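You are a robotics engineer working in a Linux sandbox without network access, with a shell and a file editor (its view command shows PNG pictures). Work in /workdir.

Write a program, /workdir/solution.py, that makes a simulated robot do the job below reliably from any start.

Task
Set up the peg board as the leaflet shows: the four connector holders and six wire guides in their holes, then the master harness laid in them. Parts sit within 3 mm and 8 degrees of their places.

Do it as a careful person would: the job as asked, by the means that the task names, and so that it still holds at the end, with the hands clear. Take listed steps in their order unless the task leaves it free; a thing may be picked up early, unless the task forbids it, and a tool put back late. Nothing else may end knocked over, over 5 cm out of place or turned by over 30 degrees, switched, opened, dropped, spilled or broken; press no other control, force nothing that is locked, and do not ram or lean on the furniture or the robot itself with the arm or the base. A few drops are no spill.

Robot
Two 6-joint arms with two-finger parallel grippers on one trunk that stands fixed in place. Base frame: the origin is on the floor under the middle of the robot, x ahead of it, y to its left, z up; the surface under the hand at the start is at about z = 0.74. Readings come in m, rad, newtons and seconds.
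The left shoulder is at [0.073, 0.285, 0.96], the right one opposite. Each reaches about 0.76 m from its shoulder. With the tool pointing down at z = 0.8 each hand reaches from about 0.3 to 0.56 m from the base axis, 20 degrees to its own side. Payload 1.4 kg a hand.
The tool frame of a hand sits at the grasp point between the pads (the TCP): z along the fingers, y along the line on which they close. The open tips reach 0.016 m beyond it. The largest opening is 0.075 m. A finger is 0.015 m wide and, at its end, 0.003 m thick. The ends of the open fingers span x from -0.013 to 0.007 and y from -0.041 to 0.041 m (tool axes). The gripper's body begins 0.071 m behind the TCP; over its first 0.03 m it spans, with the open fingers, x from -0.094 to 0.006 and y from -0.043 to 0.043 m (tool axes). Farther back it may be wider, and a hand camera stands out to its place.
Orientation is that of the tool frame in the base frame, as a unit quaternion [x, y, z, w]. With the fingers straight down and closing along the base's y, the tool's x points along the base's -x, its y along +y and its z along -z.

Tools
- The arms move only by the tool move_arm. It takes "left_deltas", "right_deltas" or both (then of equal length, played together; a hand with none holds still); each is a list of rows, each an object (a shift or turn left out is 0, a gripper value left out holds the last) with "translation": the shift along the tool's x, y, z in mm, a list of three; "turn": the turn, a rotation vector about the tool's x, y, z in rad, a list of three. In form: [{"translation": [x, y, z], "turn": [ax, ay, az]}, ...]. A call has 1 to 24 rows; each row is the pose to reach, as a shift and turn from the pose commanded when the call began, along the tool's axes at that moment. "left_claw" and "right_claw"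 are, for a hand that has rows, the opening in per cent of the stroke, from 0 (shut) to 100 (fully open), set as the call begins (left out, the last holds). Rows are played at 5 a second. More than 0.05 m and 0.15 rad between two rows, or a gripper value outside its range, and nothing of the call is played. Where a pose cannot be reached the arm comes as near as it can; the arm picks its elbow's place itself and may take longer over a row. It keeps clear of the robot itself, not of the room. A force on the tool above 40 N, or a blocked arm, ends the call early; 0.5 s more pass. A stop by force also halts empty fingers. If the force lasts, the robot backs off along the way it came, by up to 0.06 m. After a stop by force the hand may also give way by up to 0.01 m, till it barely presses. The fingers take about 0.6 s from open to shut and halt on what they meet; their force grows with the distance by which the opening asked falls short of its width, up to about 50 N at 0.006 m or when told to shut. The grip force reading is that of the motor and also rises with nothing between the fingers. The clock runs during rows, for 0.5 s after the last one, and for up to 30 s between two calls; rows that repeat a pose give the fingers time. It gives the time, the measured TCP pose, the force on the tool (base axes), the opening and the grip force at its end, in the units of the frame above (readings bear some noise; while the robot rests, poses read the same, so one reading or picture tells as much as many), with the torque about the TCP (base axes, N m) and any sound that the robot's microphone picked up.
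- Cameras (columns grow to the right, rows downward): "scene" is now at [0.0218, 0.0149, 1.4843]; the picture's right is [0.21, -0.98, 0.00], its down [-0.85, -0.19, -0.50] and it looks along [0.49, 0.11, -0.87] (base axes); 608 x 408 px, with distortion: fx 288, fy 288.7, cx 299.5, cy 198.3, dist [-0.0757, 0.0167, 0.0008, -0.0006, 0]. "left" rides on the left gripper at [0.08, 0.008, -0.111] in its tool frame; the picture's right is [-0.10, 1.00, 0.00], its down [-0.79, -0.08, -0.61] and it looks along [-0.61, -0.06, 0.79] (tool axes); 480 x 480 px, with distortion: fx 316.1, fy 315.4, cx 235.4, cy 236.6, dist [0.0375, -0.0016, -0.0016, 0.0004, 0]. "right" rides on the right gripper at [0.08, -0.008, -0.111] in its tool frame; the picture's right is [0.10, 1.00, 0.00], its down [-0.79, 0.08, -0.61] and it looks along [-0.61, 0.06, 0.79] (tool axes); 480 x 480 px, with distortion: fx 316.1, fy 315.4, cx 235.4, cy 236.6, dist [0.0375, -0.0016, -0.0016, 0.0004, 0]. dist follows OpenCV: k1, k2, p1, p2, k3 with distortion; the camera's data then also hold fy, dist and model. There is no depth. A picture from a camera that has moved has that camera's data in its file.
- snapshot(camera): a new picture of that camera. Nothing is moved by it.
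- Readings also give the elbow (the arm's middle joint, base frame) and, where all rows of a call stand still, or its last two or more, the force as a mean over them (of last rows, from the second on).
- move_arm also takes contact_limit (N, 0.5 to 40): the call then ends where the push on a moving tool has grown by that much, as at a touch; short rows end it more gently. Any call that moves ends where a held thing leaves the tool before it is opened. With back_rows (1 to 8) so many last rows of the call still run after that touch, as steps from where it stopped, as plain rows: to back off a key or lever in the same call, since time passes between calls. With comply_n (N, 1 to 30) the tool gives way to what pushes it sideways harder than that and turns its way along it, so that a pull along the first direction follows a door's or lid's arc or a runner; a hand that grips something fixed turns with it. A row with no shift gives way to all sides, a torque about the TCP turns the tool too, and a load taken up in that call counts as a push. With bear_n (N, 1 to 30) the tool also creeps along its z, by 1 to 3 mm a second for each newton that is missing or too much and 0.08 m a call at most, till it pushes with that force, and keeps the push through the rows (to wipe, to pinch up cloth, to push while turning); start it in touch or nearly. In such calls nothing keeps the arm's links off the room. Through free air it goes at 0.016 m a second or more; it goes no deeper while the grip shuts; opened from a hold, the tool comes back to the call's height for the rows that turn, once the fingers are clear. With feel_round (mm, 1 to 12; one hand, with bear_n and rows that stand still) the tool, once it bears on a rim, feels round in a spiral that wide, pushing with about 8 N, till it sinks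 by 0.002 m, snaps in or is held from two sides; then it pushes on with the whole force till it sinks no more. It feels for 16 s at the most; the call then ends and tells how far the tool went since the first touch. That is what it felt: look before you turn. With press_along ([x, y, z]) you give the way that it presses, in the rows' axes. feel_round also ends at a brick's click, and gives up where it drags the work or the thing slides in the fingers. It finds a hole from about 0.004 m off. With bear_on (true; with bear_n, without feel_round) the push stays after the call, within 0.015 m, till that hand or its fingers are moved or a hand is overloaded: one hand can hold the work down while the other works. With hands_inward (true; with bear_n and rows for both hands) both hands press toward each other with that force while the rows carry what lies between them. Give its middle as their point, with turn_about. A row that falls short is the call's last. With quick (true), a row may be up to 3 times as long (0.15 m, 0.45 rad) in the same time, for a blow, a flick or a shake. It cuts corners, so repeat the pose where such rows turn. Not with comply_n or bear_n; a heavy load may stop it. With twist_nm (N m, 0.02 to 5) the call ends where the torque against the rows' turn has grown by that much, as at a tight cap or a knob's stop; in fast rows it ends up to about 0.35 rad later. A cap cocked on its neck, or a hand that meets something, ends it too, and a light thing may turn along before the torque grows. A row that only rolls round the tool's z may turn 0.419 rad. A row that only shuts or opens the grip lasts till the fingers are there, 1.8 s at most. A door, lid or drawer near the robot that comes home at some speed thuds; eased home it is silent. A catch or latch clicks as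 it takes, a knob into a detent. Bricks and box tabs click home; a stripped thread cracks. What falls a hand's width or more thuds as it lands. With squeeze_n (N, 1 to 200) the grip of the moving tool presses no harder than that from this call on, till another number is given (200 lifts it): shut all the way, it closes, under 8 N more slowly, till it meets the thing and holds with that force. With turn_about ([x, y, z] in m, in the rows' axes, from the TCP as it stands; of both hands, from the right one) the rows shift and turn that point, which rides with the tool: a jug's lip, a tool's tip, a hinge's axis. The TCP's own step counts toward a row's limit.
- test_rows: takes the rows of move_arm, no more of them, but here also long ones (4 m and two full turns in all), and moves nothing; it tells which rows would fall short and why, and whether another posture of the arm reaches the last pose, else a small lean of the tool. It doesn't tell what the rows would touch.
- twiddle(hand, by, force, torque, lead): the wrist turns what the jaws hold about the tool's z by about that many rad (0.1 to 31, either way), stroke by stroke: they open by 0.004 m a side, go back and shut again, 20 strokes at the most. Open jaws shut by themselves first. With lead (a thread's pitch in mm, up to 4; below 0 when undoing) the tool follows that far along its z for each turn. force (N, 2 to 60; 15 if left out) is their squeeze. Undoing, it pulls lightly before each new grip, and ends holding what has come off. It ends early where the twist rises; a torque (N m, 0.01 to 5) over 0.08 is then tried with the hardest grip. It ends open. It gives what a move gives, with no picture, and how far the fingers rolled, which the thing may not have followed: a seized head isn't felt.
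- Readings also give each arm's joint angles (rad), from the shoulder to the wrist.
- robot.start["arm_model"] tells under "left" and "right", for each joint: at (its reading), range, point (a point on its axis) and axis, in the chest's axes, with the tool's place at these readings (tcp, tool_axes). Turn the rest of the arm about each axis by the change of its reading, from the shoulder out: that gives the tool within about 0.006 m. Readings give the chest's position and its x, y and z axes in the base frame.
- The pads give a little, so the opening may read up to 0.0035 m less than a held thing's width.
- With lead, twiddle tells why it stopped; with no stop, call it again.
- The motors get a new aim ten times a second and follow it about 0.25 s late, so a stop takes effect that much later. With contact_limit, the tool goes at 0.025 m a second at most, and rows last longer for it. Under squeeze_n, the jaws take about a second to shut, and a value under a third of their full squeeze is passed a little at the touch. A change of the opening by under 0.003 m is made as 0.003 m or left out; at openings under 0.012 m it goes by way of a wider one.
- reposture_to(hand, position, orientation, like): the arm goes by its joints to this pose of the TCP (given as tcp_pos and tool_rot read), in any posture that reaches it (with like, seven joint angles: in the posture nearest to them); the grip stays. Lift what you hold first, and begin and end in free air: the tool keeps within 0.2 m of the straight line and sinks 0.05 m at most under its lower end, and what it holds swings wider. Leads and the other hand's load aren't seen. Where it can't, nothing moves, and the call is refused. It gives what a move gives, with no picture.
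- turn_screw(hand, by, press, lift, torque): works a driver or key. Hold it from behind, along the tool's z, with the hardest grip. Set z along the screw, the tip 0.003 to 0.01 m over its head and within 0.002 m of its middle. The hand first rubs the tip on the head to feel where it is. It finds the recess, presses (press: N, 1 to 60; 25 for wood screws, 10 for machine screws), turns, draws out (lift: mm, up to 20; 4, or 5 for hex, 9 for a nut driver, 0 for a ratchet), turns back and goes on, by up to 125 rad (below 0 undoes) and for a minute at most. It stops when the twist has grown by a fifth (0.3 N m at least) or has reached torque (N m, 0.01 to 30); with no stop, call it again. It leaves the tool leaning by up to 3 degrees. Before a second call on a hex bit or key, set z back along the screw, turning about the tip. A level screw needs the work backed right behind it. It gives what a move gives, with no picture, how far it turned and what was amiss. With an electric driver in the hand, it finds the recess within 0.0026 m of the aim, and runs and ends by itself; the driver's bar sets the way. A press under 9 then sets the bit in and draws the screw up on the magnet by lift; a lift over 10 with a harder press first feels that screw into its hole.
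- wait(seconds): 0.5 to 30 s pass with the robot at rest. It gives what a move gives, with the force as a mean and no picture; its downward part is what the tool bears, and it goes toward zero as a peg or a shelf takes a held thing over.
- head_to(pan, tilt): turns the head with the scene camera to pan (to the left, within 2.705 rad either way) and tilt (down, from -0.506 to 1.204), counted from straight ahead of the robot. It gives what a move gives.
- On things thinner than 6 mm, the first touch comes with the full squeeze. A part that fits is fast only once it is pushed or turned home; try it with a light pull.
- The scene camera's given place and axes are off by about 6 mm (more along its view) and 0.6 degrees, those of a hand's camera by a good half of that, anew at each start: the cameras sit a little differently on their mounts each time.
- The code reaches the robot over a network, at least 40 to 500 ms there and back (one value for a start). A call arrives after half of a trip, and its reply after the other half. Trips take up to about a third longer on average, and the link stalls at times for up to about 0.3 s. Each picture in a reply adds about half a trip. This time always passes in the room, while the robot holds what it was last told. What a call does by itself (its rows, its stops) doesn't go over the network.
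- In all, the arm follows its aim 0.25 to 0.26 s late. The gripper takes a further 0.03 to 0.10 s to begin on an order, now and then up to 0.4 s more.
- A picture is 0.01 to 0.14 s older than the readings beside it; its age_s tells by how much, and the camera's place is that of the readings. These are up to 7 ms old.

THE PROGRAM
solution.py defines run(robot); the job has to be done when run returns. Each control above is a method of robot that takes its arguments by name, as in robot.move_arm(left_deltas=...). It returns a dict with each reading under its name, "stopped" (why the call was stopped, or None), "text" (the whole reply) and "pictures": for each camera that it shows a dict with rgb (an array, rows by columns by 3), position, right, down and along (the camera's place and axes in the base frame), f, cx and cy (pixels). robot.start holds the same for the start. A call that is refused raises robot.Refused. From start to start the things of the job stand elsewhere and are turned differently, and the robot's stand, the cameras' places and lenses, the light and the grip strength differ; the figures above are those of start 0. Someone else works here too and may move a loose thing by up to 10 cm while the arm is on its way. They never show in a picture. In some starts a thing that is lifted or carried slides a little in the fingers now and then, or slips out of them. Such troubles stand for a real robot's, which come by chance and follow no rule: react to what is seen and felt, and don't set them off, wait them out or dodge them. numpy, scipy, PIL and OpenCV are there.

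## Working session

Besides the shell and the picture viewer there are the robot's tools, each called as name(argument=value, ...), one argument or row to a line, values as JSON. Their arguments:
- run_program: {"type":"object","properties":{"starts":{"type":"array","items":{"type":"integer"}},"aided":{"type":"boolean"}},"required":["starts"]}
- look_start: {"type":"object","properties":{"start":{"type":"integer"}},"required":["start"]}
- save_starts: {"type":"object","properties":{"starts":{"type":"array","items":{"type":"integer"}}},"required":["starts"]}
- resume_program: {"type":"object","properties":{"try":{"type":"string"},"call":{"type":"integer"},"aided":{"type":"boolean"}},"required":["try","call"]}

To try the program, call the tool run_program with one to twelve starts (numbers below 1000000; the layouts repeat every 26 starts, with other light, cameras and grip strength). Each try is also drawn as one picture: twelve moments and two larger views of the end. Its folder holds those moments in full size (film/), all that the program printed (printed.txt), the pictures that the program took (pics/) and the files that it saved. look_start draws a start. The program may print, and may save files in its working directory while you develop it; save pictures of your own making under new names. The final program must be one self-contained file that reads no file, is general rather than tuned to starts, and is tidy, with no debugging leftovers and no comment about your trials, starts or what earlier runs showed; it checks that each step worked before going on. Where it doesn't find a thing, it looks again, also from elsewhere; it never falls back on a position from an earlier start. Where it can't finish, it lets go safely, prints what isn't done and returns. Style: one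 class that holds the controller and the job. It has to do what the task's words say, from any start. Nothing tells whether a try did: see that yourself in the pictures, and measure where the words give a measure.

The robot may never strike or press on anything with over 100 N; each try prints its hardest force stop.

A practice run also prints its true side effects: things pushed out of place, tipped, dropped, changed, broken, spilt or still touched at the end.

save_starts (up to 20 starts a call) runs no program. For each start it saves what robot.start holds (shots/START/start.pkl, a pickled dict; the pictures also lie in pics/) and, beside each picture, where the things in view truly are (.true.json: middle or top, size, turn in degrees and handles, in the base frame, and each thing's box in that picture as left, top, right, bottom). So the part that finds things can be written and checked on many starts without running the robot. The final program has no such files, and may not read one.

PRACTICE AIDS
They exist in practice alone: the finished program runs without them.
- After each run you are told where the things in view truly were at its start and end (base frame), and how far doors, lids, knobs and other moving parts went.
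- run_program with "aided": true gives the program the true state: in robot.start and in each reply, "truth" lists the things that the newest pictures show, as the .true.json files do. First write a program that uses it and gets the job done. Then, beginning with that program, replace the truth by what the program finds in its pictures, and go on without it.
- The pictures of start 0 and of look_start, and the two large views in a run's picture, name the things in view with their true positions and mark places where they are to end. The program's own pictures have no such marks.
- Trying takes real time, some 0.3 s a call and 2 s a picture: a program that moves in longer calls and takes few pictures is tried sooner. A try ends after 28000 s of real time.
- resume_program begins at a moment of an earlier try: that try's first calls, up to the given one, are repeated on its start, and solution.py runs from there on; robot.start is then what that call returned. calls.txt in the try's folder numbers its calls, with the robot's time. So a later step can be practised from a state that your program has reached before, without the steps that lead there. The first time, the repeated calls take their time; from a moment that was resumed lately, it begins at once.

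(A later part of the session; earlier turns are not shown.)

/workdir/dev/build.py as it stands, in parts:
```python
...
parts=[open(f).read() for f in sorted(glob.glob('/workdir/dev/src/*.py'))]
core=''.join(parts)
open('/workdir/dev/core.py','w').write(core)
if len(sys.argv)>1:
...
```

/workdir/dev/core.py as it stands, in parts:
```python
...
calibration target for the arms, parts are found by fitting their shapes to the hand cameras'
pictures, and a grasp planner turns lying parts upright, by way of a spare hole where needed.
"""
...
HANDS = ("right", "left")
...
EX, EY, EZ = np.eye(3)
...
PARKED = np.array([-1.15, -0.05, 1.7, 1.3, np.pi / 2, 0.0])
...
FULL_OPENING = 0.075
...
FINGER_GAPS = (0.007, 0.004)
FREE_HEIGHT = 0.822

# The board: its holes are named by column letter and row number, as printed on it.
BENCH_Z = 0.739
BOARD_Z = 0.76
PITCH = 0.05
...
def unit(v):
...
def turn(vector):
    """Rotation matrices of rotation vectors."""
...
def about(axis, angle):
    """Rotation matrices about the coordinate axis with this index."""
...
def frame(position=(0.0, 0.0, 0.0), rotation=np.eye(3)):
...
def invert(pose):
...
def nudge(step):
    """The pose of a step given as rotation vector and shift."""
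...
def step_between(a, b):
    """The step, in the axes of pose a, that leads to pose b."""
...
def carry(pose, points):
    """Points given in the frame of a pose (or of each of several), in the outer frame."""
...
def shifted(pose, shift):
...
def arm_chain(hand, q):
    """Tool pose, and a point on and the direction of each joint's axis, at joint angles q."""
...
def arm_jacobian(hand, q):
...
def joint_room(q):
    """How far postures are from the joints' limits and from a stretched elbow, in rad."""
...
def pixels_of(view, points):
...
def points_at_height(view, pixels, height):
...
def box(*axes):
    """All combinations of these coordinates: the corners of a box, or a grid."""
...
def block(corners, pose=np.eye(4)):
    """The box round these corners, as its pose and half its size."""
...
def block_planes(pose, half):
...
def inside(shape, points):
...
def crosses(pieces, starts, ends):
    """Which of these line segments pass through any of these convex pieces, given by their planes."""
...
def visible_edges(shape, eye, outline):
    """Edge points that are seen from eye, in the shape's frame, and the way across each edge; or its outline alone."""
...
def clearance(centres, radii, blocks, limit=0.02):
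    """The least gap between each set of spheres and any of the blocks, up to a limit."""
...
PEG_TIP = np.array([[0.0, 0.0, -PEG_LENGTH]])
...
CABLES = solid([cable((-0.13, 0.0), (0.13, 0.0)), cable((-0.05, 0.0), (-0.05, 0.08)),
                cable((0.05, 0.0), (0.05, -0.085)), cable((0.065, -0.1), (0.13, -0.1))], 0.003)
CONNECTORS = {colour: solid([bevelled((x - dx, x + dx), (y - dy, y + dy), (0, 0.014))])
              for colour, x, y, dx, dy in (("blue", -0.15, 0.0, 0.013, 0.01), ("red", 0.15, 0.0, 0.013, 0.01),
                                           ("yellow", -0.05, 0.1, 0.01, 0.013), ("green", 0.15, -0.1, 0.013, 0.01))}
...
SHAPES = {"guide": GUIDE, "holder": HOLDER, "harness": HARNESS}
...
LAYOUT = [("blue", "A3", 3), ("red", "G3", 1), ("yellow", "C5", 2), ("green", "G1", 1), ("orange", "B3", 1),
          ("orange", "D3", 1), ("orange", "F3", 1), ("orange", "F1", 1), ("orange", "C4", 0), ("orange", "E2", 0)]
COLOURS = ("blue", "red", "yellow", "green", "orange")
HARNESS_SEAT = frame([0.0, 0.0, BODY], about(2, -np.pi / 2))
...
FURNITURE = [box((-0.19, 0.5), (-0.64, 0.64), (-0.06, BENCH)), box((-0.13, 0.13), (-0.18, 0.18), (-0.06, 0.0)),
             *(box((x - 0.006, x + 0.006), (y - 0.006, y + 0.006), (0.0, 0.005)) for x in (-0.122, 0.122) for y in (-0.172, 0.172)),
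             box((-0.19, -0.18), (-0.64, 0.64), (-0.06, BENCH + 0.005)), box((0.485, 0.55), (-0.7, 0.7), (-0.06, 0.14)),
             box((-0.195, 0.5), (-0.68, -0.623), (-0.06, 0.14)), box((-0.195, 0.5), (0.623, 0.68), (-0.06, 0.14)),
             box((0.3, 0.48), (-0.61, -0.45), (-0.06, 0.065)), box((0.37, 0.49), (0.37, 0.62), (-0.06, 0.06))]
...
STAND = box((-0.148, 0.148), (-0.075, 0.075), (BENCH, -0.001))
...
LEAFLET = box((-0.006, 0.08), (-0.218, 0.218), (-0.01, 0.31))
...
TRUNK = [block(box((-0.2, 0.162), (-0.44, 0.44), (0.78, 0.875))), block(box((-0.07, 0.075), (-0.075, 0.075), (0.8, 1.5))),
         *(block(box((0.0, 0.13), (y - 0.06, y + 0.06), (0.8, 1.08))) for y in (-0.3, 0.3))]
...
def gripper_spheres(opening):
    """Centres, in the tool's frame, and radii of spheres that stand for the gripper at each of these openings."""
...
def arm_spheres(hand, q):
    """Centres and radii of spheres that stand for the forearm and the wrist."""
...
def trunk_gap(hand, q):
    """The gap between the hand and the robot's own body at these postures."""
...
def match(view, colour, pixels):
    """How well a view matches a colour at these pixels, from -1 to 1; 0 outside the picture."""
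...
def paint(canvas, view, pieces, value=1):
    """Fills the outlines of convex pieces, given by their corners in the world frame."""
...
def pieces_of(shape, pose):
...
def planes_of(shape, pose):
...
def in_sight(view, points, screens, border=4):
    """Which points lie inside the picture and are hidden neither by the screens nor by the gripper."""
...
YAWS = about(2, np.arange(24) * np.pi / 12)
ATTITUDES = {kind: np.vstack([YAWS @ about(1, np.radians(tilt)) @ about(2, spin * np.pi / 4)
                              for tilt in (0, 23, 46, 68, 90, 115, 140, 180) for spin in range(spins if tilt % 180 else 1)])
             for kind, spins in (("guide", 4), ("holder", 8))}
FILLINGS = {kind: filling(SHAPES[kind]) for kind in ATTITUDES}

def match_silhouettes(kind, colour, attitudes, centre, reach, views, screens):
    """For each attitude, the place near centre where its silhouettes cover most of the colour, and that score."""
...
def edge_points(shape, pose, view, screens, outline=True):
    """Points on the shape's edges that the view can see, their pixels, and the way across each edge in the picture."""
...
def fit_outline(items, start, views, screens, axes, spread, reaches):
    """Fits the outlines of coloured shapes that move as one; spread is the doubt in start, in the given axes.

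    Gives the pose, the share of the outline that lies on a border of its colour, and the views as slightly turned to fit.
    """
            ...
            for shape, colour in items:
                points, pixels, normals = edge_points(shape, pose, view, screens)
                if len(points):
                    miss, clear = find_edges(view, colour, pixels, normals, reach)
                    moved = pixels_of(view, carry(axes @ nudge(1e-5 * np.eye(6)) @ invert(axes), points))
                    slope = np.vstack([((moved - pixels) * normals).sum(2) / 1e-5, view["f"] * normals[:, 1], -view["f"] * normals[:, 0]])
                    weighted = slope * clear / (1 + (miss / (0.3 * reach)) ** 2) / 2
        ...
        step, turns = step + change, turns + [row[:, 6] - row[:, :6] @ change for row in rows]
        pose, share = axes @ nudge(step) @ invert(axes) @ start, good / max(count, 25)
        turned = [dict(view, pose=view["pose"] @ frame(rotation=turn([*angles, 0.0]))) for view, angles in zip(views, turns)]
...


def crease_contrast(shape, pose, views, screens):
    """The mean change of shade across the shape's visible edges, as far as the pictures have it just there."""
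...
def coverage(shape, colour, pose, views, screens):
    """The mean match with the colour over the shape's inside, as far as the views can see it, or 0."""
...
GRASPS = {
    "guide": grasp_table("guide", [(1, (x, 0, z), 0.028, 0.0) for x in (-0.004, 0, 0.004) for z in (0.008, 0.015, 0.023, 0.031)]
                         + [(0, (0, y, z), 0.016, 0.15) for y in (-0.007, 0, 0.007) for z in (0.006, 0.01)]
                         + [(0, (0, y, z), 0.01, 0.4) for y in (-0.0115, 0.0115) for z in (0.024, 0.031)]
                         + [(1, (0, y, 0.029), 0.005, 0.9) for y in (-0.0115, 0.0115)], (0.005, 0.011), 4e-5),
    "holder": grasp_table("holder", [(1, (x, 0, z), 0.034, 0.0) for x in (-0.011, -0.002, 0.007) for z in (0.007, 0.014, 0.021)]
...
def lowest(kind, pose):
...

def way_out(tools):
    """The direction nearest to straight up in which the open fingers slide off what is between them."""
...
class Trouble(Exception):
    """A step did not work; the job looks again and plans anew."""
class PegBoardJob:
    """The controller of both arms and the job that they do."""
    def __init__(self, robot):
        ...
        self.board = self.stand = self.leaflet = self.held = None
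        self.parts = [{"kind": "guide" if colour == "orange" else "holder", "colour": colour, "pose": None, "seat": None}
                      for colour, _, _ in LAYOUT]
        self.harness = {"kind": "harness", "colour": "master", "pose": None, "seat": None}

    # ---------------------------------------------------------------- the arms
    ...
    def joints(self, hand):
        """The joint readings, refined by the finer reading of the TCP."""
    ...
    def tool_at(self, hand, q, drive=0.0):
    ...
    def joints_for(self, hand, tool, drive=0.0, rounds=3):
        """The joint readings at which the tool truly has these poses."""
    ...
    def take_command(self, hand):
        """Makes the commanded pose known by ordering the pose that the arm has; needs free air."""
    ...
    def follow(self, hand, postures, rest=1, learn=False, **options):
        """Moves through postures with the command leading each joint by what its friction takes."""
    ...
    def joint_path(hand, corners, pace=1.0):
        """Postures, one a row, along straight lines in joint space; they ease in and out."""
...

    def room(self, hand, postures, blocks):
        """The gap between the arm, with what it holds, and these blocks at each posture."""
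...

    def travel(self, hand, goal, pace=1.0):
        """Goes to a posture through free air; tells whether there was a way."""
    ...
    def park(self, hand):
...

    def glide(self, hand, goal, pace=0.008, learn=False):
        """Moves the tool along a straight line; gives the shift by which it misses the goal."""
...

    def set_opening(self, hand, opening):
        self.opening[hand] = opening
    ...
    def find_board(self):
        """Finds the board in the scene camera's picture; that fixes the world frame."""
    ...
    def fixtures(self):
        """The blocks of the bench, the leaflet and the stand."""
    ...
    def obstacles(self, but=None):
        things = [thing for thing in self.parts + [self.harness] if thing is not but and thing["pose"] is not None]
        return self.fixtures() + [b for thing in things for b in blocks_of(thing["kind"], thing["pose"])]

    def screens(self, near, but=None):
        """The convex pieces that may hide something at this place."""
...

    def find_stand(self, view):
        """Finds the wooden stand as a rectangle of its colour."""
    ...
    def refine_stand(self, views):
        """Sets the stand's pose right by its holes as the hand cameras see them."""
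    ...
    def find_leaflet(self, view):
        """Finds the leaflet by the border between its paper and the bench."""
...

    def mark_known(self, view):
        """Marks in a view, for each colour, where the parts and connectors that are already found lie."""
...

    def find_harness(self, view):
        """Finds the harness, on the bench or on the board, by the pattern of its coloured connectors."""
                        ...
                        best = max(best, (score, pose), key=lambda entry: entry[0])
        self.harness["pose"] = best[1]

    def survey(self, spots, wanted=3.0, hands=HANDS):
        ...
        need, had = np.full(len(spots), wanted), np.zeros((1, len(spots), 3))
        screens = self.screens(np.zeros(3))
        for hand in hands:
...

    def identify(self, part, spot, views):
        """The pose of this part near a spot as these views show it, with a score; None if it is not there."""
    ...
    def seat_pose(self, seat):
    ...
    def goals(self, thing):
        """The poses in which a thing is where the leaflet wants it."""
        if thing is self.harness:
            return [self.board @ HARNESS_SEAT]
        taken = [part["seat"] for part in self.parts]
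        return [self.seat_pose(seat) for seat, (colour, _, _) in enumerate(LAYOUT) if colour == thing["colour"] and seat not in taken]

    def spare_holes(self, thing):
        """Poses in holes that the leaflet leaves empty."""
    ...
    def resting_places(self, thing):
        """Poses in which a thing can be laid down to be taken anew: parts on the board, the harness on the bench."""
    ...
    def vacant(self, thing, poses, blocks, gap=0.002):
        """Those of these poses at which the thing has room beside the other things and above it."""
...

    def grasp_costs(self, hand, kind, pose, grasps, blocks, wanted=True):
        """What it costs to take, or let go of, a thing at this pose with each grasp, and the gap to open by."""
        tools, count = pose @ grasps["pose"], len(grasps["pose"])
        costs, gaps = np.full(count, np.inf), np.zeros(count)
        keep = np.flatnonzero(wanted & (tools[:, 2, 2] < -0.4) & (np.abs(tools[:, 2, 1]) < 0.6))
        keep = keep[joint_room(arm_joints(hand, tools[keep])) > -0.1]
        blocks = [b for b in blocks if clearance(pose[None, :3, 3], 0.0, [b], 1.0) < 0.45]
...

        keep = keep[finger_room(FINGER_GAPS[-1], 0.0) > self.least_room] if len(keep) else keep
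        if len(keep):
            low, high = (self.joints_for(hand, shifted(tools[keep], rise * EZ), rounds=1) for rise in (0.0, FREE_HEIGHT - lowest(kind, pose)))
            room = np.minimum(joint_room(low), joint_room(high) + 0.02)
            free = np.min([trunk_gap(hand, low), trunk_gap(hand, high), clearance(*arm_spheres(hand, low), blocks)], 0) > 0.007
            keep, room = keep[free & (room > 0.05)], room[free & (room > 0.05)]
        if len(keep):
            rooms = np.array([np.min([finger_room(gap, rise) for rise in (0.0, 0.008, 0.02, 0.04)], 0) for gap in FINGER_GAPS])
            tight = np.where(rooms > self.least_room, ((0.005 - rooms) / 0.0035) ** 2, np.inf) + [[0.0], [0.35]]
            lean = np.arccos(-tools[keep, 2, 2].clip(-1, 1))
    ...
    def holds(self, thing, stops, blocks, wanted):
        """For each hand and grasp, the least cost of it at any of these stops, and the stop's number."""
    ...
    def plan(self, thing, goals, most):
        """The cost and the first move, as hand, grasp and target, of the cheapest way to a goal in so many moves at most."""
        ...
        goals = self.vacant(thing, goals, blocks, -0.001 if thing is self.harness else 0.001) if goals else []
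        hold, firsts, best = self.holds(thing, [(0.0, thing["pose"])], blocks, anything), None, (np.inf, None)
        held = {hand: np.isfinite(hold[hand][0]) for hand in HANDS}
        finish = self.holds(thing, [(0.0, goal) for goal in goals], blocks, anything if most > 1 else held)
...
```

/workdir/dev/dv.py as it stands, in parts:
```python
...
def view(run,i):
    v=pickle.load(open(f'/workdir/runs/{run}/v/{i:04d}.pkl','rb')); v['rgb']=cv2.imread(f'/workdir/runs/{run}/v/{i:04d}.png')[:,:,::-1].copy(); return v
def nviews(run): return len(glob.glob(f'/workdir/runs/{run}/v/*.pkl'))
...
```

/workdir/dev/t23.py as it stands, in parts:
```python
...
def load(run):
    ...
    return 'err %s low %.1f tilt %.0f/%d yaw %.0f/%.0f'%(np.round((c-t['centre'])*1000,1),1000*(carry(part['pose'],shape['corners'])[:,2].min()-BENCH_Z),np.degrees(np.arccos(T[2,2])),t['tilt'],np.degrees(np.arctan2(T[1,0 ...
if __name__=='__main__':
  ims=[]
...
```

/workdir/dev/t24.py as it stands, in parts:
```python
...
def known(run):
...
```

View /tmp/a.png

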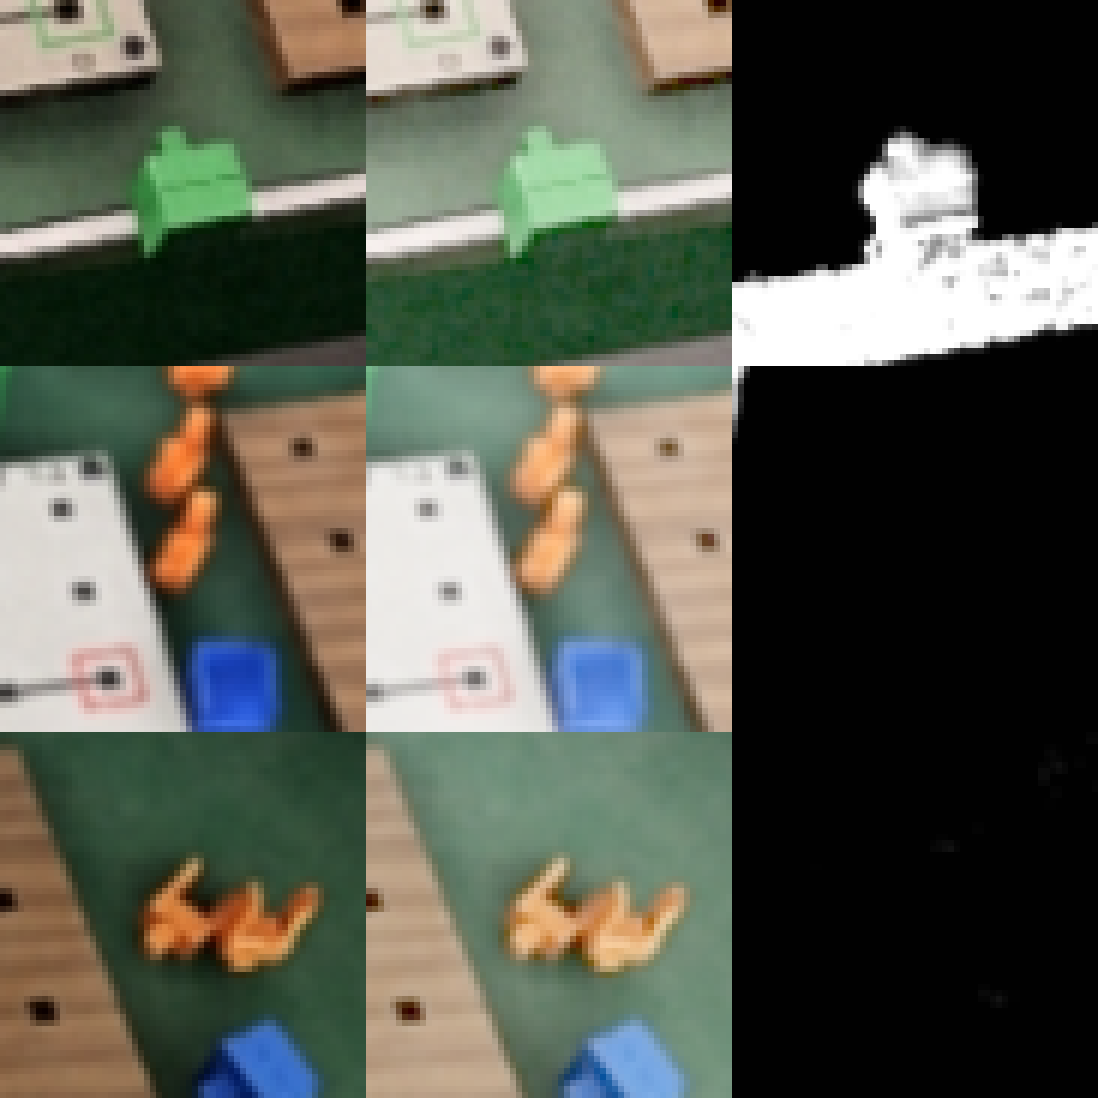

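```bash
cd /workdir/dev; cp -r src src_old2; python3 - <<'EOF'
import re
def sub(path,old,new,n=1):
    s=open(path).read(); assert s.count(old)==n,(path,old,s.count(old)); open(path,'w').write(s.replace(old,new))
p='src/20_vision.py'
sub(p,'''                points, pixels, normals = edge_points(shape, pose, view, screens)
                if len(points):
                    miss, clear''','''                points, pixels, normals = edge_points(shape, pose, view, screens)
                apart = match(view, "known " + colour, pixels + 3 * normals) < 0
                points, pixels, normals = points[apart], pixels[apart], normals[apart]
                if len(points):
                    miss, clear''')
sub(p,'good / max(count, 25)','(good + 6) / (count + 10)')
p='src/25_grasps.py'
sub(p,'''def way_out(''','''def middle(kind, pose):
    return carry(pose, [SHAPES[kind]["middle"]])[0]


def tilt(pose):
    return np.arccos(np.clip(pose[..., 2, 2], -1, 1))


def levelled(kind, pose):
    """This pose turned upright about the thing's middle."""
    rotation = about(2, np.arctan2(pose[1, 0] - pose[0, 1], pose[0, 0] + pose[1, 1]))
    return frame(middle(kind, pose), rotation) @ frame(-SHAPES[kind]["middle"])


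def likenesses(kind, pose):
    """The poses in which a thing looks the same as in this one."""
    return [pose, pose @ frame(rotation=about(2, np.pi))] if kind == "guide" else [pose]


def way_out(''')
p='src/33_scene.py'
s=open(p).read()
a=s.index('    def screens('); b=s.index('    def find_stand(')
s=s[:a]+'''    def screens(self, near=None, but=None):
        """The convex pieces that may hide something: board, leaflet and stand, and the parts near this place."""
        planes = [block_planes(*block(FURNITURE[1], self.board))]
        planes += [block_planes(*block(corners, pose)) for corners, pose in ((LEAFLET, self.leaflet), (STAND, self.stand)) if pose is not None]
        for part in self.parts if near is not None else ():
            if part is not but and part["pose"] is not None and np.linalg.norm(part["pose"][:3, 3] - near) < (0.3 if but is self.harness else 0.11):
                planes += planes_of(SHAPES[part["kind"]], part["pose"])
        return planes

'''+s[b:]
a=s.index('    def mark_known('); b=s.index('    def find_harness(')
s=s[:a]+'''    def mark_known(self, view, but=None):
        """Marks in a view, for each colour, where the parts and connectors that are already found lie."""
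        for colour in (*COLOURS, "black"):
            canvas = np.zeros(view["rgb"].shape[:2], np.uint8)
            for part in self.parts:
                if part is not but and part["pose"] is not None and part["colour"] == colour:
                    paint(canvas, view, pieces_of(SHAPES[part["kind"]], part["pose"]), 255)
            if self.harness is not but and self.harness["pose"] is not None and colour in CONNECTORS:
                paint(canvas, view, pieces_of(CONNECTORS[colour], self.harness["pose"]), 255)
            view["maps"]["known " + colour] = canvas

    def spots(self, view, colour, height=BENCH_Z + 0.025, known=COLOURS):
        """Places on the bench where a view shows a patch of this colour that nothing explains, the largest first."""
        near = view["camera"] in HANDS
        grow, blur = (13, 13) if near else (5, 3)
        mask = view["maps"][colour] > 128
        for name in known:
            mask &= cv2.dilate(view["maps"]["known " + name], np.ones((grow, grow), np.uint8)) == 0
        mask = cv2.morphologyEx(mask.astype(np.uint8), cv2.MORPH_OPEN, np.ones((4, 4) if near else (2, 2), np.uint8))
        rows, columns = np.nonzero(mask)
        if not len(rows):
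            return []
        points = points_at_height(view, np.c_[columns, rows], height)
        local = carry(invert(self.board), points)
        mask[rows, columns] = (local[:, 0] > -0.192) & (local[:, 0] < 0.48) & (np.abs(local[:, 1]) < 0.62)
        density = cv2.GaussianBlur(mask.astype(np.float32), (0, 0), blur)
        peaks = (density > 0.17) & (density >= cv2.dilate(density, np.ones((2 * blur + 1,) * 2, np.uint8)))
        if not peaks.any():
            return []
        points = points_at_height(view, np.argwhere(peaks)[np.argsort(-density[peaks]), ::-1], height)
        tall = [block_planes(*b) for b in self.fixtures() if b[0][2, 3] + b[1][2] > BOARD_Z + 0.03]
        close = np.linalg.norm(points - view["pose"][:3, 3], axis=1) < (0.45 if near else 2)
        return list(points[close & ~crosses(tall, points, view["pose"][:3, 3])])

'''+s[b:]
s=s.replace('''        self.harness["pose"] = best[1]
''','''        return best[1]
''')
s=s.replace("self.screens(np.zeros(3))","self.screens()")
a=s.index('    def identify(')
s=s[:a]+'''    def views_of(self, place, views):
        """The nearest of these views that show this place."""
        probes = place + box((-0.012, 0.012), (-0.012, 0.012), (0.005,))
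        ranked = sorted((np.linalg.norm(view["pose"][:3, 3] - place), k) for k, view in enumerate(views)
                        if in_sight(view, probes, self.screens(), 12).sum() >= 3)
        return [views[k] for distance, k in ranked[:6] if distance < 0.4]

    def identify(self, part, spot, views):
        """Finds this part near a spot; gives its pose, the share of its outline that fits, and its lead over other sides."""
        kind, colour, views = part["kind"], part["colour"], self.views_of(spot, views)
        attitudes, screens = ATTITUDES[kind], self.screens()
        for view in views:
            self.mark_known(view, part)
        if len(views) < 2:
            return None, 0.0, 0.0
        poses, scores = match_silhouettes(kind, colour, np.vstack([attitudes[:24:2], attitudes[24::7]]), spot, 11, views, screens)
        if scores.max() < 25 * len(views):
            return None, 0.0, 0.0
        centre = middle(kind, poses[scores.argmax()])
        poses, scores = match_silhouettes(kind, colour, attitudes, centre, 3, views, screens)
        screens, fits = self.screens(centre, part), []
        while len(fits) < 5 or len(fits) < 14 and max(fit[1] for fit in fits) < 0.72:
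            start = poses[scores.argmax() if fits else scores[:len(YAWS)].argmax()]
            scores[poses[:, :3, 2] @ start[:3, 2] > 0.9] = -1e7
            fits.append(fit_outline([(SHAPES[kind], colour)], start, views, screens, frame(centre), FREE_SPREAD, (9, 7, 5, 3, 2)))
        return self.fit_sides(part, max(fits, key=lambda fit: fit[1])[0], views)

    def fit_sides(self, part, pose, views):
        """Tries a part's pose in each quarter turn about its peg; gives the best pose, its share and its lead."""
        kind, shape, rated = part["kind"], SHAPES[part["kind"]], []
        centre, upright = middle(kind, pose), tilt(pose) < 0.1
        screens, spread = self.screens(centre, part), FREE_SPREAD * np.r_[[1e-5 if upright else 1.0] * 2, np.ones(4)]
        pose = (levelled(kind, pose) if upright else pose) @ frame(shape["middle"])
        for quarter in range(4 if kind == "holder" else 2):
            start = pose @ frame(rotation=about(2, quarter * np.pi / 2)) @ frame(-shape["middle"])
            fitted, share, turned = fit_outline([(shape, part["colour"])], start, views, screens, frame(centre), spread, (5, 3, 2, 2))
            rated.append((share + crease_contrast(shape, fitted, turned, screens), share, fitted))
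        rated.sort(key=lambda entry: -entry[0])
        return rated[0][2], rated[0][1], rated[0][0] - rated[1][0]

    def refit(self, thing, start, views, axes, spread, reaches=(7, 5, 3, 2, 2)):
        """Fits a thing's outline to these views, beginning at start; gives its pose and the share that fits."""
        if thing is self.harness:
            local = carry(invert(self.board), start[None, :3, 3])[0]
            items = [(CABLES, "black")] if np.abs(local[:2]).max() < 0.1 else []
            items += [(shape, colour) for colour, shape in CONNECTORS.items() if not items or local[2] > 0.035]
        else:
            items = [(SHAPES[thing["kind"]], thing["colour"])]
        for view in views:
            self.mark_known(view, thing)
        return fit_outline(items, start, views, self.screens(start[:3, 3], thing), axes, np.array(spread), reaches)[:2]

    def note(self, thing, pose):
        """Notes a thing's pose, or that it is unknown, and whether that is one of its places on the leaflet."""
        thing.update(pose=pose, seat=None)
        for seat, goal in self.goals(thing).items() if pose is not None else ():
            for like in likenesses(thing["kind"], goal):
                step = step_between(like, pose)
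                if np.linalg.norm(step[3:]) < 0.0026 and np.linalg.norm(step[:3]) < (0.025 if thing is self.harness else 0.11):
                    thing.update(pose=pose if thing is self.harness else like, seat=seat)

    def find_parts(self, scene):
        """Finds the parts whose poses are unknown, by their colours in the scene and then from close by."""
        views, sweep = [], carry(self.board, box(np.arange(-0.15, 0.32, 0.11), np.arange(-0.55, 0.56, 0.11), (0.0,)))
        for least_share, least_lead in ((0.68, 0.1), (0.6, 0.06), (0.5, 0.03), (0.45, 0.0)):
            missing = [part for part in self.parts if part["pose"] is None]
            spots = [spot for colour in COLOURS if any(part["colour"] == colour for part in missing)
                     for spot in self.leads(colour, [scene] + views)]
            if missing and least_lead == 0.03:
                views += self.survey(sweep, 0.8)
            if spots:
                views += self.survey(spots)
            for part in missing:
                for spot in self.leads(part["colour"], [scene] + views):
                    pose, share, lead = self.identify(part, spot, views)
                    if share >= least_share and lead >= least_lead and self.apart(part, pose):
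                        self.note(part, pose)
                        break

    def leads(self, colour, views):
        """Distinct places where these views show this colour unexplained, those of the first view first."""
        places = []
        for view in views:
            self.mark_known(view)
            for spot in self.spots(view, colour):
                if all(np.linalg.norm(spot - place) > 0.025 for place in places):
                    places.append(spot)
        return places[:8 if colour == "orange" else 4]

    def apart(self, part, pose):
        """Whether a part at this pose would keep out of the other parts."""
        points = carry(pose, FILLINGS[part["kind"]] + SHAPES[part["kind"]]["middle"])
        return all(inside(SHAPES[other["kind"]], carry(invert(other["pose"]), points)).mean() < 0.1
                   for other in self.parts if other is not part and other["pose"] is not None)

    def measure_harness(self, start):
        """Finds the harness's exact pose, near start, with the hand cameras."""
        spots = carry(start, [shape["middle"] for shape in CONNECTORS.values()])
        on_board = np.abs(carry(invert(self.board), start[None, :3, 3])[0, :2]).max() < 0.1
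        views = self.survey((spots + start[:3, 3]) / 2 if on_board else spots, 1.5, HANDS[::-1])
        fits = [self.refit(self.harness, shifted(start, rise * EZ), views, frame(start[:3, 3]), (0.1, 0.1, 0.1, 0.01, 0.01, 0.01),
                           (16, 12, 9, 7, 5, 3, 2, 2)) for rise in (0.0, 0.015, 0.03)] if views else []
        pose, share = max(fits, key=lambda fit: fit[1], default=(None, 0.0))
        self.note(self.harness, pose if share > 0.4 else None)

    def take_stock(self):
        """Looks over the bench with the arms out of the way, and finds anew whatever is not where it was."""
        for hand in HANDS:
            self.park(hand)
        scene, stand = self.look("scene"), self.stand
        self.find_stand(scene)
        if stand is not None and self.stand is not None and np.abs(carry(stand, STAND).mean(0) - self.stand[:3, 3])[:2].max() < 0.004:
            self.stand = stand
        self.find_leaflet(scene)
        for part in self.parts:
            if part["pose"] is not None and coverage(SHAPES[part["kind"]], part["colour"], part["pose"], [scene], self.screens()) < -0.2:
                self.note(part, None)
        if self.harness["seat"] is None:
            self.harness["pose"] = self.find_harness(scene)
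            self.harness["rough"] = True
        self.find_parts(scene)
        self.stale = False
'''
s=s.replace('''            if spots:
                views += self.survey(spots)
''','''            if spots:
                views += self.survey(spots)
                self.refine_stand(views)
''')
open(p,'w').write(s)
sub('src/20_vision.py','''FILLINGS = {''','''FREE_SPREAD = np.r_[[0.4] * 3, [0.01] * 3]
FILLINGS = {''')

p='src/34_plan.py'
sub(p,'''        """The poses in which a thing is where the leaflet wants it."""
        if thing is self.harness:
            return [self.board @ HARNESS_SEAT]
        taken = [part["seat"] for part in self.parts]
        return [self.seat_pose(seat) for seat, (colour, _, _) in enumerate(LAYOUT) if colour == thing["colour"] and seat not in taken]
''','''        """The free poses in which a thing is where the leaflet wants it, by the number of the seat."""
        if thing is self.harness:
            return {len(LAYOUT): self.board @ HARNESS_SEAT}
        taken = [part["seat"] for part in self.parts]
        return {seat: self.seat_pose(seat) for seat, (colour, _, _) in enumerate(LAYOUT) if colour == thing["colour"] and seat not in taken}
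''')
sub(p,'def grasp_costs(self, hand, kind, pose, grasps, blocks, wanted=True):','def grasp_costs(self, hand, kind, pose, grasps, blocks, wanted=True, slack=0.0):')
sub(p,'''        costs, gaps = np.full(count, np.inf), np.zeros(count)
        keep = np.flatnonzero(wanted & (tools[:, 2, 2] < -0.4) & (np.abs(tools[:, 2, 1]) < 0.6))
''','''        costs, gaps, least = np.full(count, np.inf), np.zeros(count), self.least_room - 0.002 * slack
        keep = np.flatnonzero(wanted & (tools[:, 2, 2] < 0.1 * slack - 0.4) & (np.abs(tools[:, 2, 1]) < 0.6 + 0.1 * slack))
''')
sub(p,'0.0) > self.least_room]','0.0) > least]')
sub(p,'rooms > self.least_room,','rooms > least,')
sub(p,'''            room = np.minimum(joint_room(low), joint_room(high) + 0.02)
''','''            room = np.minimum(joint_room(low), joint_room(high) + 0.02) + 0.025 * slack
''')
sub(p,'blocks)], 0) > 0.007\n','blocks)], 0) > 0.007 - 0.003 * slack\n')
sub(p,'''        hold, firsts, best = self.holds(thing, [(0.0, thing["pose"])], blocks, anything), None, (np.inf, None)
''','''        untried = ~np.isin(np.arange(len(GRASPS[thing["kind"]]["pose"])), thing["failed"])
        hold, firsts, best = self.holds(thing, [(0.0, thing["pose"])], blocks, dict.fromkeys(HANDS, untried)), None, (np.inf, None)
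''')

p='src/30_class.py'
sub(p,'''        self.parts = [{"kind": "guide" if colour == "orange" else "holder", "colour": colour, "pose": None, "seat": None}
                      for colour, _, _ in LAYOUT]
        self.harness = {"kind": "harness", "colour": "master", "pose": None, "seat": None}
''','''        self.stale, self.inspected = True, False
        kinds = [("guide" if colour == "orange" else "holder", colour) for colour, _, _ in LAYOUT] + [("harness", "master")]
        self.things = [{"kind": kind, "colour": colour, "pose": None, "seat": None, "rough": False, "moves": 0, "failed": []}
                       for kind, colour in kinds]
        self.parts, self.harness = self.things[:-1], self.things[-1]
''')
sub('src/33_scene.py','self.parts + [self.harness] if','self.things if')

p='src/31_arm.py'
s=open(p).read()
a=s.index('    def room('); b=s.index('    def travel(')
s=s[:a]+'''    def load(self):
        """Points on the held thing, in the tool's frame."""
        return carry(self.held["in hand"], SHAPES[self.held["thing"]["kind"]]["edges"][::4, 0]) if self.held else np.zeros((0, 3))

    def room(self, hand, postures, blocks):
        """The gap between the arm, with what it holds, and these blocks at each posture."""
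        postures = np.asarray(postures)
        tools, (centres, radii) = self.tool_at(hand, postures), gripper_spheres(self.width(hand))
        return np.min([clearance(carry(tools, centres), radii, blocks), clearance(carry(tools, self.load()), 0.002, blocks + TRUNK),
                       clearance(*arm_spheres(hand, postures), blocks), trunk_gap(hand, postures)], 0)

'''+s[b:]
a=s.index('    def glide('); b=s.index('    def set_opening(')
s=s[:a]+'''    def glide(self, hand, *goals, pace=0.008, learn=False):
        """Moves the tool along straight lines; gives the step by which it misses the last goal."""
        poses = []
        for start, goal in zip([self.tool(hand), *goals], goals):
            shift, rotation = goal[:3, 3] - start[:3, 3], step_between(start, goal)[:3]
            count = int(max(np.linalg.norm(shift) / pace, np.linalg.norm(rotation) / 0.05)) + 2
            shares = np.linspace(0, 1, count + 1)[1:, None]
            poses += list(frame(start[:3, 3] + shares * shift, start[:3, :3] @ turn(shares * rotation)))
        postures = self.joints_for(hand, np.array(poses), self.drive[hand])
        if joint_room(postures).min() < -0.03:
            raise Trouble("the %s arm cannot reach there" % hand)
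        if self.follow(hand, postures, learn=learn):
            raise Trouble("the %s arm was stopped" % hand)
        return step_between(goals[-1], self.tool(hand))

    def settle(self, hand, goal, tolerance, lever=0.03, pace=0.008):
        """Glides to a pose in free air and takes up what the joints' friction leaves over."""
        for _ in range(3):
            if np.linalg.norm(self.glide(hand, goal, pace=pace, learn=True) * np.repeat([lever, 1.0], 3)) < tolerance:
                break

    def hover(self, hand, tool, rise):
        """Goes through free air to a place straight above this pose of the tool."""
        if not self.travel(hand, self.joints_for(hand, shifted(tool, rise * EZ))):
            raise Trouble("the %s arm has no free way" % hand)
        self.take_command(hand)

    def withdraw(self, hand, rise=None):
        """Lifts the hand, with what it holds, by this much or else as far as free travel needs."""
        tool = self.tool(hand)
        if rise is None:
            rise = FREE_HEIGHT - carry(tool, np.vstack([gripper_spheres(self.width(hand))[0], self.load()]))[:, 2].min()
        if rise > 0.004:
            goals = np.array([shifted(tool, min(0.04, 0.7 * rise) * (EZ if self.held else way_out(tool))), shifted(tool, rise * EZ)])
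            if joint_room(self.joints_for(hand, goals)).min() > -0.02:
                self.glide(hand, *goals, pace=0.01)
            else:
                q = self.joints(hand)
                self.follow(hand, np.linspace(q, q - np.eye(6)[1] * rise / abs(arm_jacobian(hand, q)[2, 1]), 10))

'''+s[b:]
open(p,'w').write(s)
EOF
cat > src/35_handle.py <<'EOF'

    # ---------------------------------------------------------------- taking and placing

    def confirm(self, hand, thing, doubt):
        """Looks whether a thing is where it is thought to be; gives its pose, and that pose as the arm has to take it."""
        view, pose = self.look(hand), thing["pose"]
        lean = 0.002 if tilt(pose) < 0.02 else 0.03
        axes, spin = frame(middle(thing["kind"], pose)), 0.01 if thing is self.harness else 0.04
        pose, share = self.refit(thing, pose, [view], axes, (lean, lean, spin, *doubt))
        if share < 0.4:
            self.note(thing, None)
            raise Trouble("the %s %s is not where it was" % (thing["colour"], thing["kind"]))
        return pose, self.tool(hand) @ invert(view["tool"]) @ pose

    def take(self, thing, hand, grasp, target):
        """Picks a thing up with this hand and grasp, to bring it to the target."""
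        kind, origin = thing["kind"], thing["pose"]
        grasps = {name: column[[grasp]] for name, column in GRASPS[kind].items()}
        grip, width = grasps["pose"][0], grasps["width"][0]
        gap = self.grasp_costs(hand, kind, origin, grasps, self.obstacles(thing), slack=1.0)[1][0]
        rise = FREE_HEIGHT - lowest(kind, origin)
        thing["moves"] += 1
        thing["failed"].append(grasp)
        self.use(hand)
        self.opening[hand] = FULL_OPENING
        self.hover(hand, origin @ grip, rise)
        thing["pose"], pose = self.confirm(hand, thing, (0.003, 0.003, 0.002))
        self.set_opening(hand, width + 2 * gap)
        self.glide(hand, shifted(pose @ grip, 0.04 * way_out(pose @ grip)), pace=0.012, learn=True)
        thing["pose"], pose = self.confirm(hand, thing, (0.002, 0.002, 0.0015))
        tool = pose @ grip
        self.settle(hand, shifted(tool, 0.025 * way_out(tool)), 0.0015)
        if np.linalg.norm(self.glide(hand, tool, pace=0.005)[3:]) > 0.0015:
            self.glide(hand, tool, pace=0.005)
        in_hand = invert(self.tool(hand)) @ pose
        self.set_opening(hand, 0.0)
        if abs(self.width(hand) + 0.0007 - width) > 0.0025:
            self.set_opening(hand, width + 2 * gap)
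            self.note(thing, None)
            raise Trouble("the fingers did not get the %s %s" % (thing["colour"], kind))
        error = step_between(np.eye(4), in_hand @ grip) * [0, 1, 0, 1, 0, 1]
        self.held = {"thing": thing, "hand": hand, "in hand": nudge(error) @ invert(grip), "width": width, "tries": 0,
                     "origin": thing["pose"], "target": target, "share": 0.0}
        thing.update(pose=None, seat=None, failed=[])
        self.withdraw(hand, rise)
        self.check_hold(hand)

    def check_hold(self, hand):
        """Looks how the held thing sits between the fingers; gives its pose in the tool's frame as the arm reckons it."""
        held, thing = self.held, self.held["thing"]
        if self.width(hand) < 0.002:
            self.held = None
            raise Trouble("the %s %s has slipped out" % (thing["colour"], thing["kind"]))
        view = self.look(hand)
        tool, scale = view["tool"], 0.3 if thing is self.harness else 1.0
        start = tool @ held["in hand"]
        pose, share = self.refit(thing, start, [view], tool, (0.01, 0.025 * scale, 0.01 * scale, 0.001, 0.0004, 0.001), (5, 3, 2, 2))
        if share < max(0.75, held["share"] - 0.05):
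            fall = way_out(tool) * -1.0
            fits = [self.refit(thing, shifted(tool @ frame(rotation=about(1, pitch)) @ held["in hand"], drop * fall), [view], tool,
                               (0.03, 0.2, 0.03, 0.006, 0.0007, 0.006), (12, 9, 7, 5, 3, 2, 2))
                    for drop, pitch in box((0.0, 0.006, 0.012), scale * np.array([0.0, -0.3, 0.3]))]
            pose, share = max(fits + [(pose, share + 0.08)], key=lambda fit: fit[1])
        held.update({"in hand": invert(tool) @ pose, "share": share})
        return invert(self.tool(hand)) @ pose

    def choose_place(self, hand):
        """The best place for the held thing as it sits in the fingers now, and the gap to open by there."""
        held, thing, kind = self.held, self.held["thing"], self.held["thing"]["kind"]
        blocks, best = self.obstacles(), (np.inf, None, None)
        grasps = {"pose": invert(held["in hand"])[None], "width": np.array([self.width(hand) + 0.0007]), "cost": np.zeros(1)}
        choices = [[held["target"]], self.vacant(thing, list(self.goals(thing).values()), blocks, 0.001)] if held["tries"] <= 3 else []
        choices += [self.vacant(thing, self.spare_holes(thing), blocks, 0.0035), [held["origin"]],
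                    self.vacant(thing, self.resting_places(thing), blocks, 0.0035)]
        for slack, poses in itertools.product((1.0, 2.5), choices):
            for pose in (like for pose in poses for like in likenesses(kind, pose)):
                costs, gaps = self.grasp_costs(hand, kind, pose, grasps, blocks, slack=slack)
                best = min(best, (costs[0], pose, gaps[0]), key=lambda entry: entry[0])
            if best[1] is not None and (held["tries"] <= 5 or self.random.random() < 0.5):
                break
        if best[1] is None:
            raise Trouble("there is no place for the %s %s" % (thing["colour"], kind))
        return best[1:]

    def put(self):
        """Brings the held thing to its place, lets go of it and looks how it sits."""
        hand, thing, kind = self.held["hand"], self.held["thing"], self.held["thing"]["kind"]
        self.held["tries"] += 1
        target = None
        for _ in range(3):
            place, gap = self.choose_place(hand)
            if target is not None and np.allclose(place, target):
                break
            target, rise = place, FREE_HEIGHT - lowest(kind, place)
            self.hover(hand, target @ invert(self.held["in hand"]), rise)
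            self.check_hold(hand)
        in_hole = tilt(target) < 0.01 and abs(target[2, 3] - BOARD_Z) < 0.003 and thing is not self.harness
        if in_hole:
            self.insert(hand, target)
        else:
            self.lay(hand, target)
        self.relax(hand)
        self.set_opening(hand, self.width(hand) + 0.0007 + 2 * gap)
        self.held, thing["pose"], self.inspected = None, target, False
        self.withdraw(hand, rise)
        self.set_opening(hand, FULL_OPENING)
        if in_hole:
            self.note(thing, self.confirm(hand, thing, (0.001, 0.001, 0.004))[0])
        else:
            thing["rough"] = True

    def approach(self, hand, target, height):
        """Brings the held thing to this height over its target and looks how it is held there."""
        before = self.held["in hand"]
        self.glide(hand, shifted(target, height * EZ) @ invert(before), pace=0.012, learn=True)
        grip = self.check_hold(hand)
        if np.linalg.norm(step_between(before, self.held["in hand"]) * np.repeat([0.04, 1.0], 3)) > 0.005:
            raise Trouble("the %s has slid in the fingers" % self.held["thing"]["kind"])
        return grip

    def lay(self, hand, target):
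        """Lowers the held thing until it rests at the target."""
        lengthwise = target[:3, 0] * (self.held["thing"] is self.harness)
        for offset in (0.0, 0.0025, -0.0025):
            grip, aim = self.approach(hand, target, 0.034), shifted(target, offset * lengthwise)
            for height in (0.031, 0.017):
                self.settle(hand, shifted(aim, height * EZ) @ invert(grip), 0.0015, lever=0.15)
            self.glide(hand, shifted(aim, -0.003 * EZ) @ invert(grip), pace=0.004)
            if (self.tool(hand) @ grip)[2, 3] < target[2, 3] + 0.003:
                return
        raise Trouble("the %s does not go down into its place" % self.held["thing"]["kind"])

    def insert(self, hand, target):
        """Puts the held part's peg into the hole at the target; where it misses, it tries close beside."""
        for offset in SEARCH_PATTERN:
            grip = self.approach(hand, target, PEG_LENGTH + 0.011)
            across = unit(self.tool(hand)[:3, 1] * [1, 1, 0])
            aim, tip = shifted(target, offset @ [np.cross(across, EZ), across]), carry(grip, PEG_TIP)
            self.glide(hand, shifted(aim, (PEG_LENGTH + 0.005) * EZ) @ invert(grip), learn=True)
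            self.land(hand, tip, aim[:3, 3] - 0.0005 * EZ)
            for push in (-0.005, 0.005, 0.015, 0.028):
                self.glide(hand, shifted(aim, -push * EZ) @ invert(grip), pace=0.005)
                depth = target[2, 3] - carry(self.tool(hand), tip)[0, 2]
                if depth < 0.002 or depth > PEG_LENGTH - 0.001:
                    break
            if depth > 0.008:
                return
            self.relax(hand)
            self.glide(hand, shifted(self.tool(hand), 0.009 * EZ))
        raise Trouble("the peg does not go into its hole")

    def land(self, hand, tip, mouth):
        """Lowers a point of the tool through mouth by the shoulder alone, after lining it up with two other joints.

        The joints' friction spoils any fine motion of all joints at once, but holds those still that are not to move.
        """
        for tries_left in range(6, -1, -1):
            q, point = self.joints(hand), carry(self.tool(hand), tip)[0]
            _, pivots, axes = arm_chain(hand, q)
            slopes = np.cross(axes, point - pivots)
            fall = slopes[1] / slopes[1, 2]
            miss, level = (mouth - point - fall * (mouth - point)[2])[:2], (slopes - np.outer(slopes[:, 2], fall))[:, :2]
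            if np.abs(miss).max() < 0.0005 or not tries_left:
                break
            pair = max(([3, 4], [2, 4], [3, 0], [2, 0]), key=lambda joints: min(np.linalg.svd(level[joints])[1][-1], 0.1))
            change = np.linalg.solve(level[pair].T, miss)
            q[pair] += np.clip(change, -0.03, 0.03) * (np.abs(change) * np.linalg.norm(level[pair], axis=1) > 0.0004)
            self.follow(hand, [q], learn=True)
        drop = (mouth[2] - 0.004 - point[2]) / slopes[1, 2]
        self.follow(hand, q + np.outer([0.35, 0.7, 1.0], np.eye(6)[1] * drop))
EOF
cat > src/36_job.py <<'EOF'

    # ---------------------------------------------------------------- the job

    def prepare(self):
        """Folds the arms aside, finds the board, and calibrates both arms on it."""
        for hand in HANDS:
            self.take_command(hand)
            self.follow(hand, self.joint_path(hand, [self.joints(hand), PARKED]), rest=2)
        self.find_board()
        scene = self.look("scene")
        self.find_stand(scene)
        self.find_leaflet(scene)
        for hand in HANDS[::-1]:
            self.use(hand)

    def measure(self, thing):
        """Finds the exact pose of a thing that is roughly known."""
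        start, thing["rough"] = thing["pose"], False
        if thing is self.harness:
            self.measure_harness(start)
        else:
            spot = middle(thing["kind"], start)
            pose, share, lead = self.identify(thing, spot, self.survey([spot]))
            self.note(thing, pose if share > 0.6 and lead > 0.05 else None)
        self.stale = thing["pose"] is None

    def inspect(self):
        """Looks from close by whether each part sits in its hole, the right way round."""
        views = self.survey([middle(part["kind"], part["pose"]) for part in self.parts], 2.0)
        for part in self.parts:
            near = self.views_of(middle(part["kind"], part["pose"]), views)
            for view in near:
                self.mark_known(view, part)
            if len(near) >= 2:
                pose, share, lead = self.fit_sides(part, part["pose"], near)
                if share < 0.4 or lead > 0.06:
                    self.note(part, pose if share >= 0.4 else None)
        self.inspected, self.stale = True, any(part["pose"] is None for part in self.parts)

    def cheapest(self, things, goals, depths):
        """The first move, as thing, hand, grasp and target, of the cheapest plan for any of these things; or None."""
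        best = np.inf, None
        for most in depths:
            for thing in things:
                cost, move = self.plan(thing, goals(thing), most)
                if move and cost + 0.5 * len(thing["failed"]) < best[0]:
                    best = cost + 0.5 * len(thing["failed"]), (thing, *move)
            if best[0] < 3.5 * most:
                break
        return best[1]

    def next_move(self):
        """The next move in the leaflet's order: holders, guides, harness. A part that is in the way is put aside first."""
        pending = [thing for thing in self.things if thing["seat"] is None]
        if len(pending) > 1:
            pending = [thing for thing in pending if thing is not self.harness]
        ready = [thing for thing in pending if thing["pose"] is not None and thing["moves"] < 10]
        for kind in dict.fromkeys(thing["kind"] for thing in pending):
            due = [thing for thing in ready if thing["kind"] == kind]
            others = [thing for thing in ready if thing["kind"] != kind and lowest(thing["kind"], thing["pose"]) < BENCH_Z + 0.004
                      and any(np.linalg.norm(thing["pose"][:3, 3] - blocked["pose"][:3, 3]) < 0.1 for blocked in due)]
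            for self.least_room in (0.0008, -0.0007):
                move = (self.cheapest(due, lambda thing: list(self.goals(thing).values()), (1, 3))
                        or self.cheapest(others, self.spare_holes, (1, 2)))
                if move:
                    return move
        raise Trouble("no way was found for " + self.describe(pending))

    @staticmethod
    def describe(things):
        return ", ".join("the %s %s" % (thing["colour"], thing["kind"]) for thing in things)

    def advance(self):
        """Does the next step of the job."""
        seated = all(part["seat"] is not None for part in self.parts)
        rough = [thing for thing in (self.things if seated else self.parts) if thing["rough"] and thing["pose"] is not None]
        if len(self.calibrated) < len(HANDS):
            self.prepare()
        elif self.held:
            self.put()
        elif self.stale:
            self.take_stock()
        elif seated and not self.inspected and self.harness["moves"] == 0:
            self.inspect()
        elif rough:
            self.measure(rough[0])
        else:
            self.take(*self.next_move())

    def get_clear(self):
        """After a setback, lifts the hands into free air."""
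        for hand in HANDS if self.board is not None else ():
            if self.held and self.held["hand"] == hand and self.width(hand) < 0.002:
                self.held = None
            try:
                self.withdraw(hand)
            except Trouble:
                continue

    def let_go(self):
        """Sets down what is still held, right below the hand, and parks the arms."""
        if self.held:
            hand = self.held["hand"]
            tool, blocks = self.tool(hand), self.obstacles()
            points = np.vstack([gripper_spheres(self.width(hand))[0], self.load()])
            drops = np.arange(0.0, 0.3, 0.002)
            free = clearance(carry(shifted(tool, -drops[:, None] * EZ), points), 0.0, blocks) > 0
            self.glide(hand, shifted(tool, -drops[free.argmin()] * EZ), pace=0.005)
            self.set_opening(hand, self.width(hand) + 2 * FINGER_GAPS[0])
            self.held = None
            self.withdraw(hand)
        for hand in HANDS if self.board is not None else ():
            self.park(hand)

    def run(self):
        setbacks = 0
        while setbacks < 20 and any(thing["seat"] is None for thing in self.things):
            try:
                self.advance()
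            except (Trouble, self.robot.Refused) as trouble:
                print("Setback:", trouble)
                setbacks, self.stale = setbacks + 1, True
                self.get_clear()
        try:
            self.let_go()
        except (Trouble, self.robot.Refused) as trouble:
            print("The arms are not parked:", trouble)
        undone = [thing for thing in self.things if thing["seat"] is None]
        print("Not in place: " + self.describe(undone) if undone else "The peg board is set up and the harness is laid in.")


def run(robot):
    PegBoardJob(robot).run()
EOF
python3 - <<'EOF'
p='/workdir/dev/src/00_head.py'
s=open(p).read()
s=s.replace('''FREE_HEIGHT = 0.822
''','''FREE_HEIGHT = 0.822

# Where a peg is tried, one place after the other: offsets from its hole along and across the fingers' pads.
SEARCH_PATTERN = 0.001 * np.array([[0, 0], [1.8, 0], [-1.8, 0], [0, 1.5], [0, -1.5], [3.4, 0], [-3.4, 0]])
''')
open(p,'w').write(s)
EOF
cat > spy.py <<'EOF'
import pickle, time, os, traceback, builtins
np.set_printoptions(precision=4, suppress=True, linewidth=200)
class Tape:
    def __init__(s,robot):
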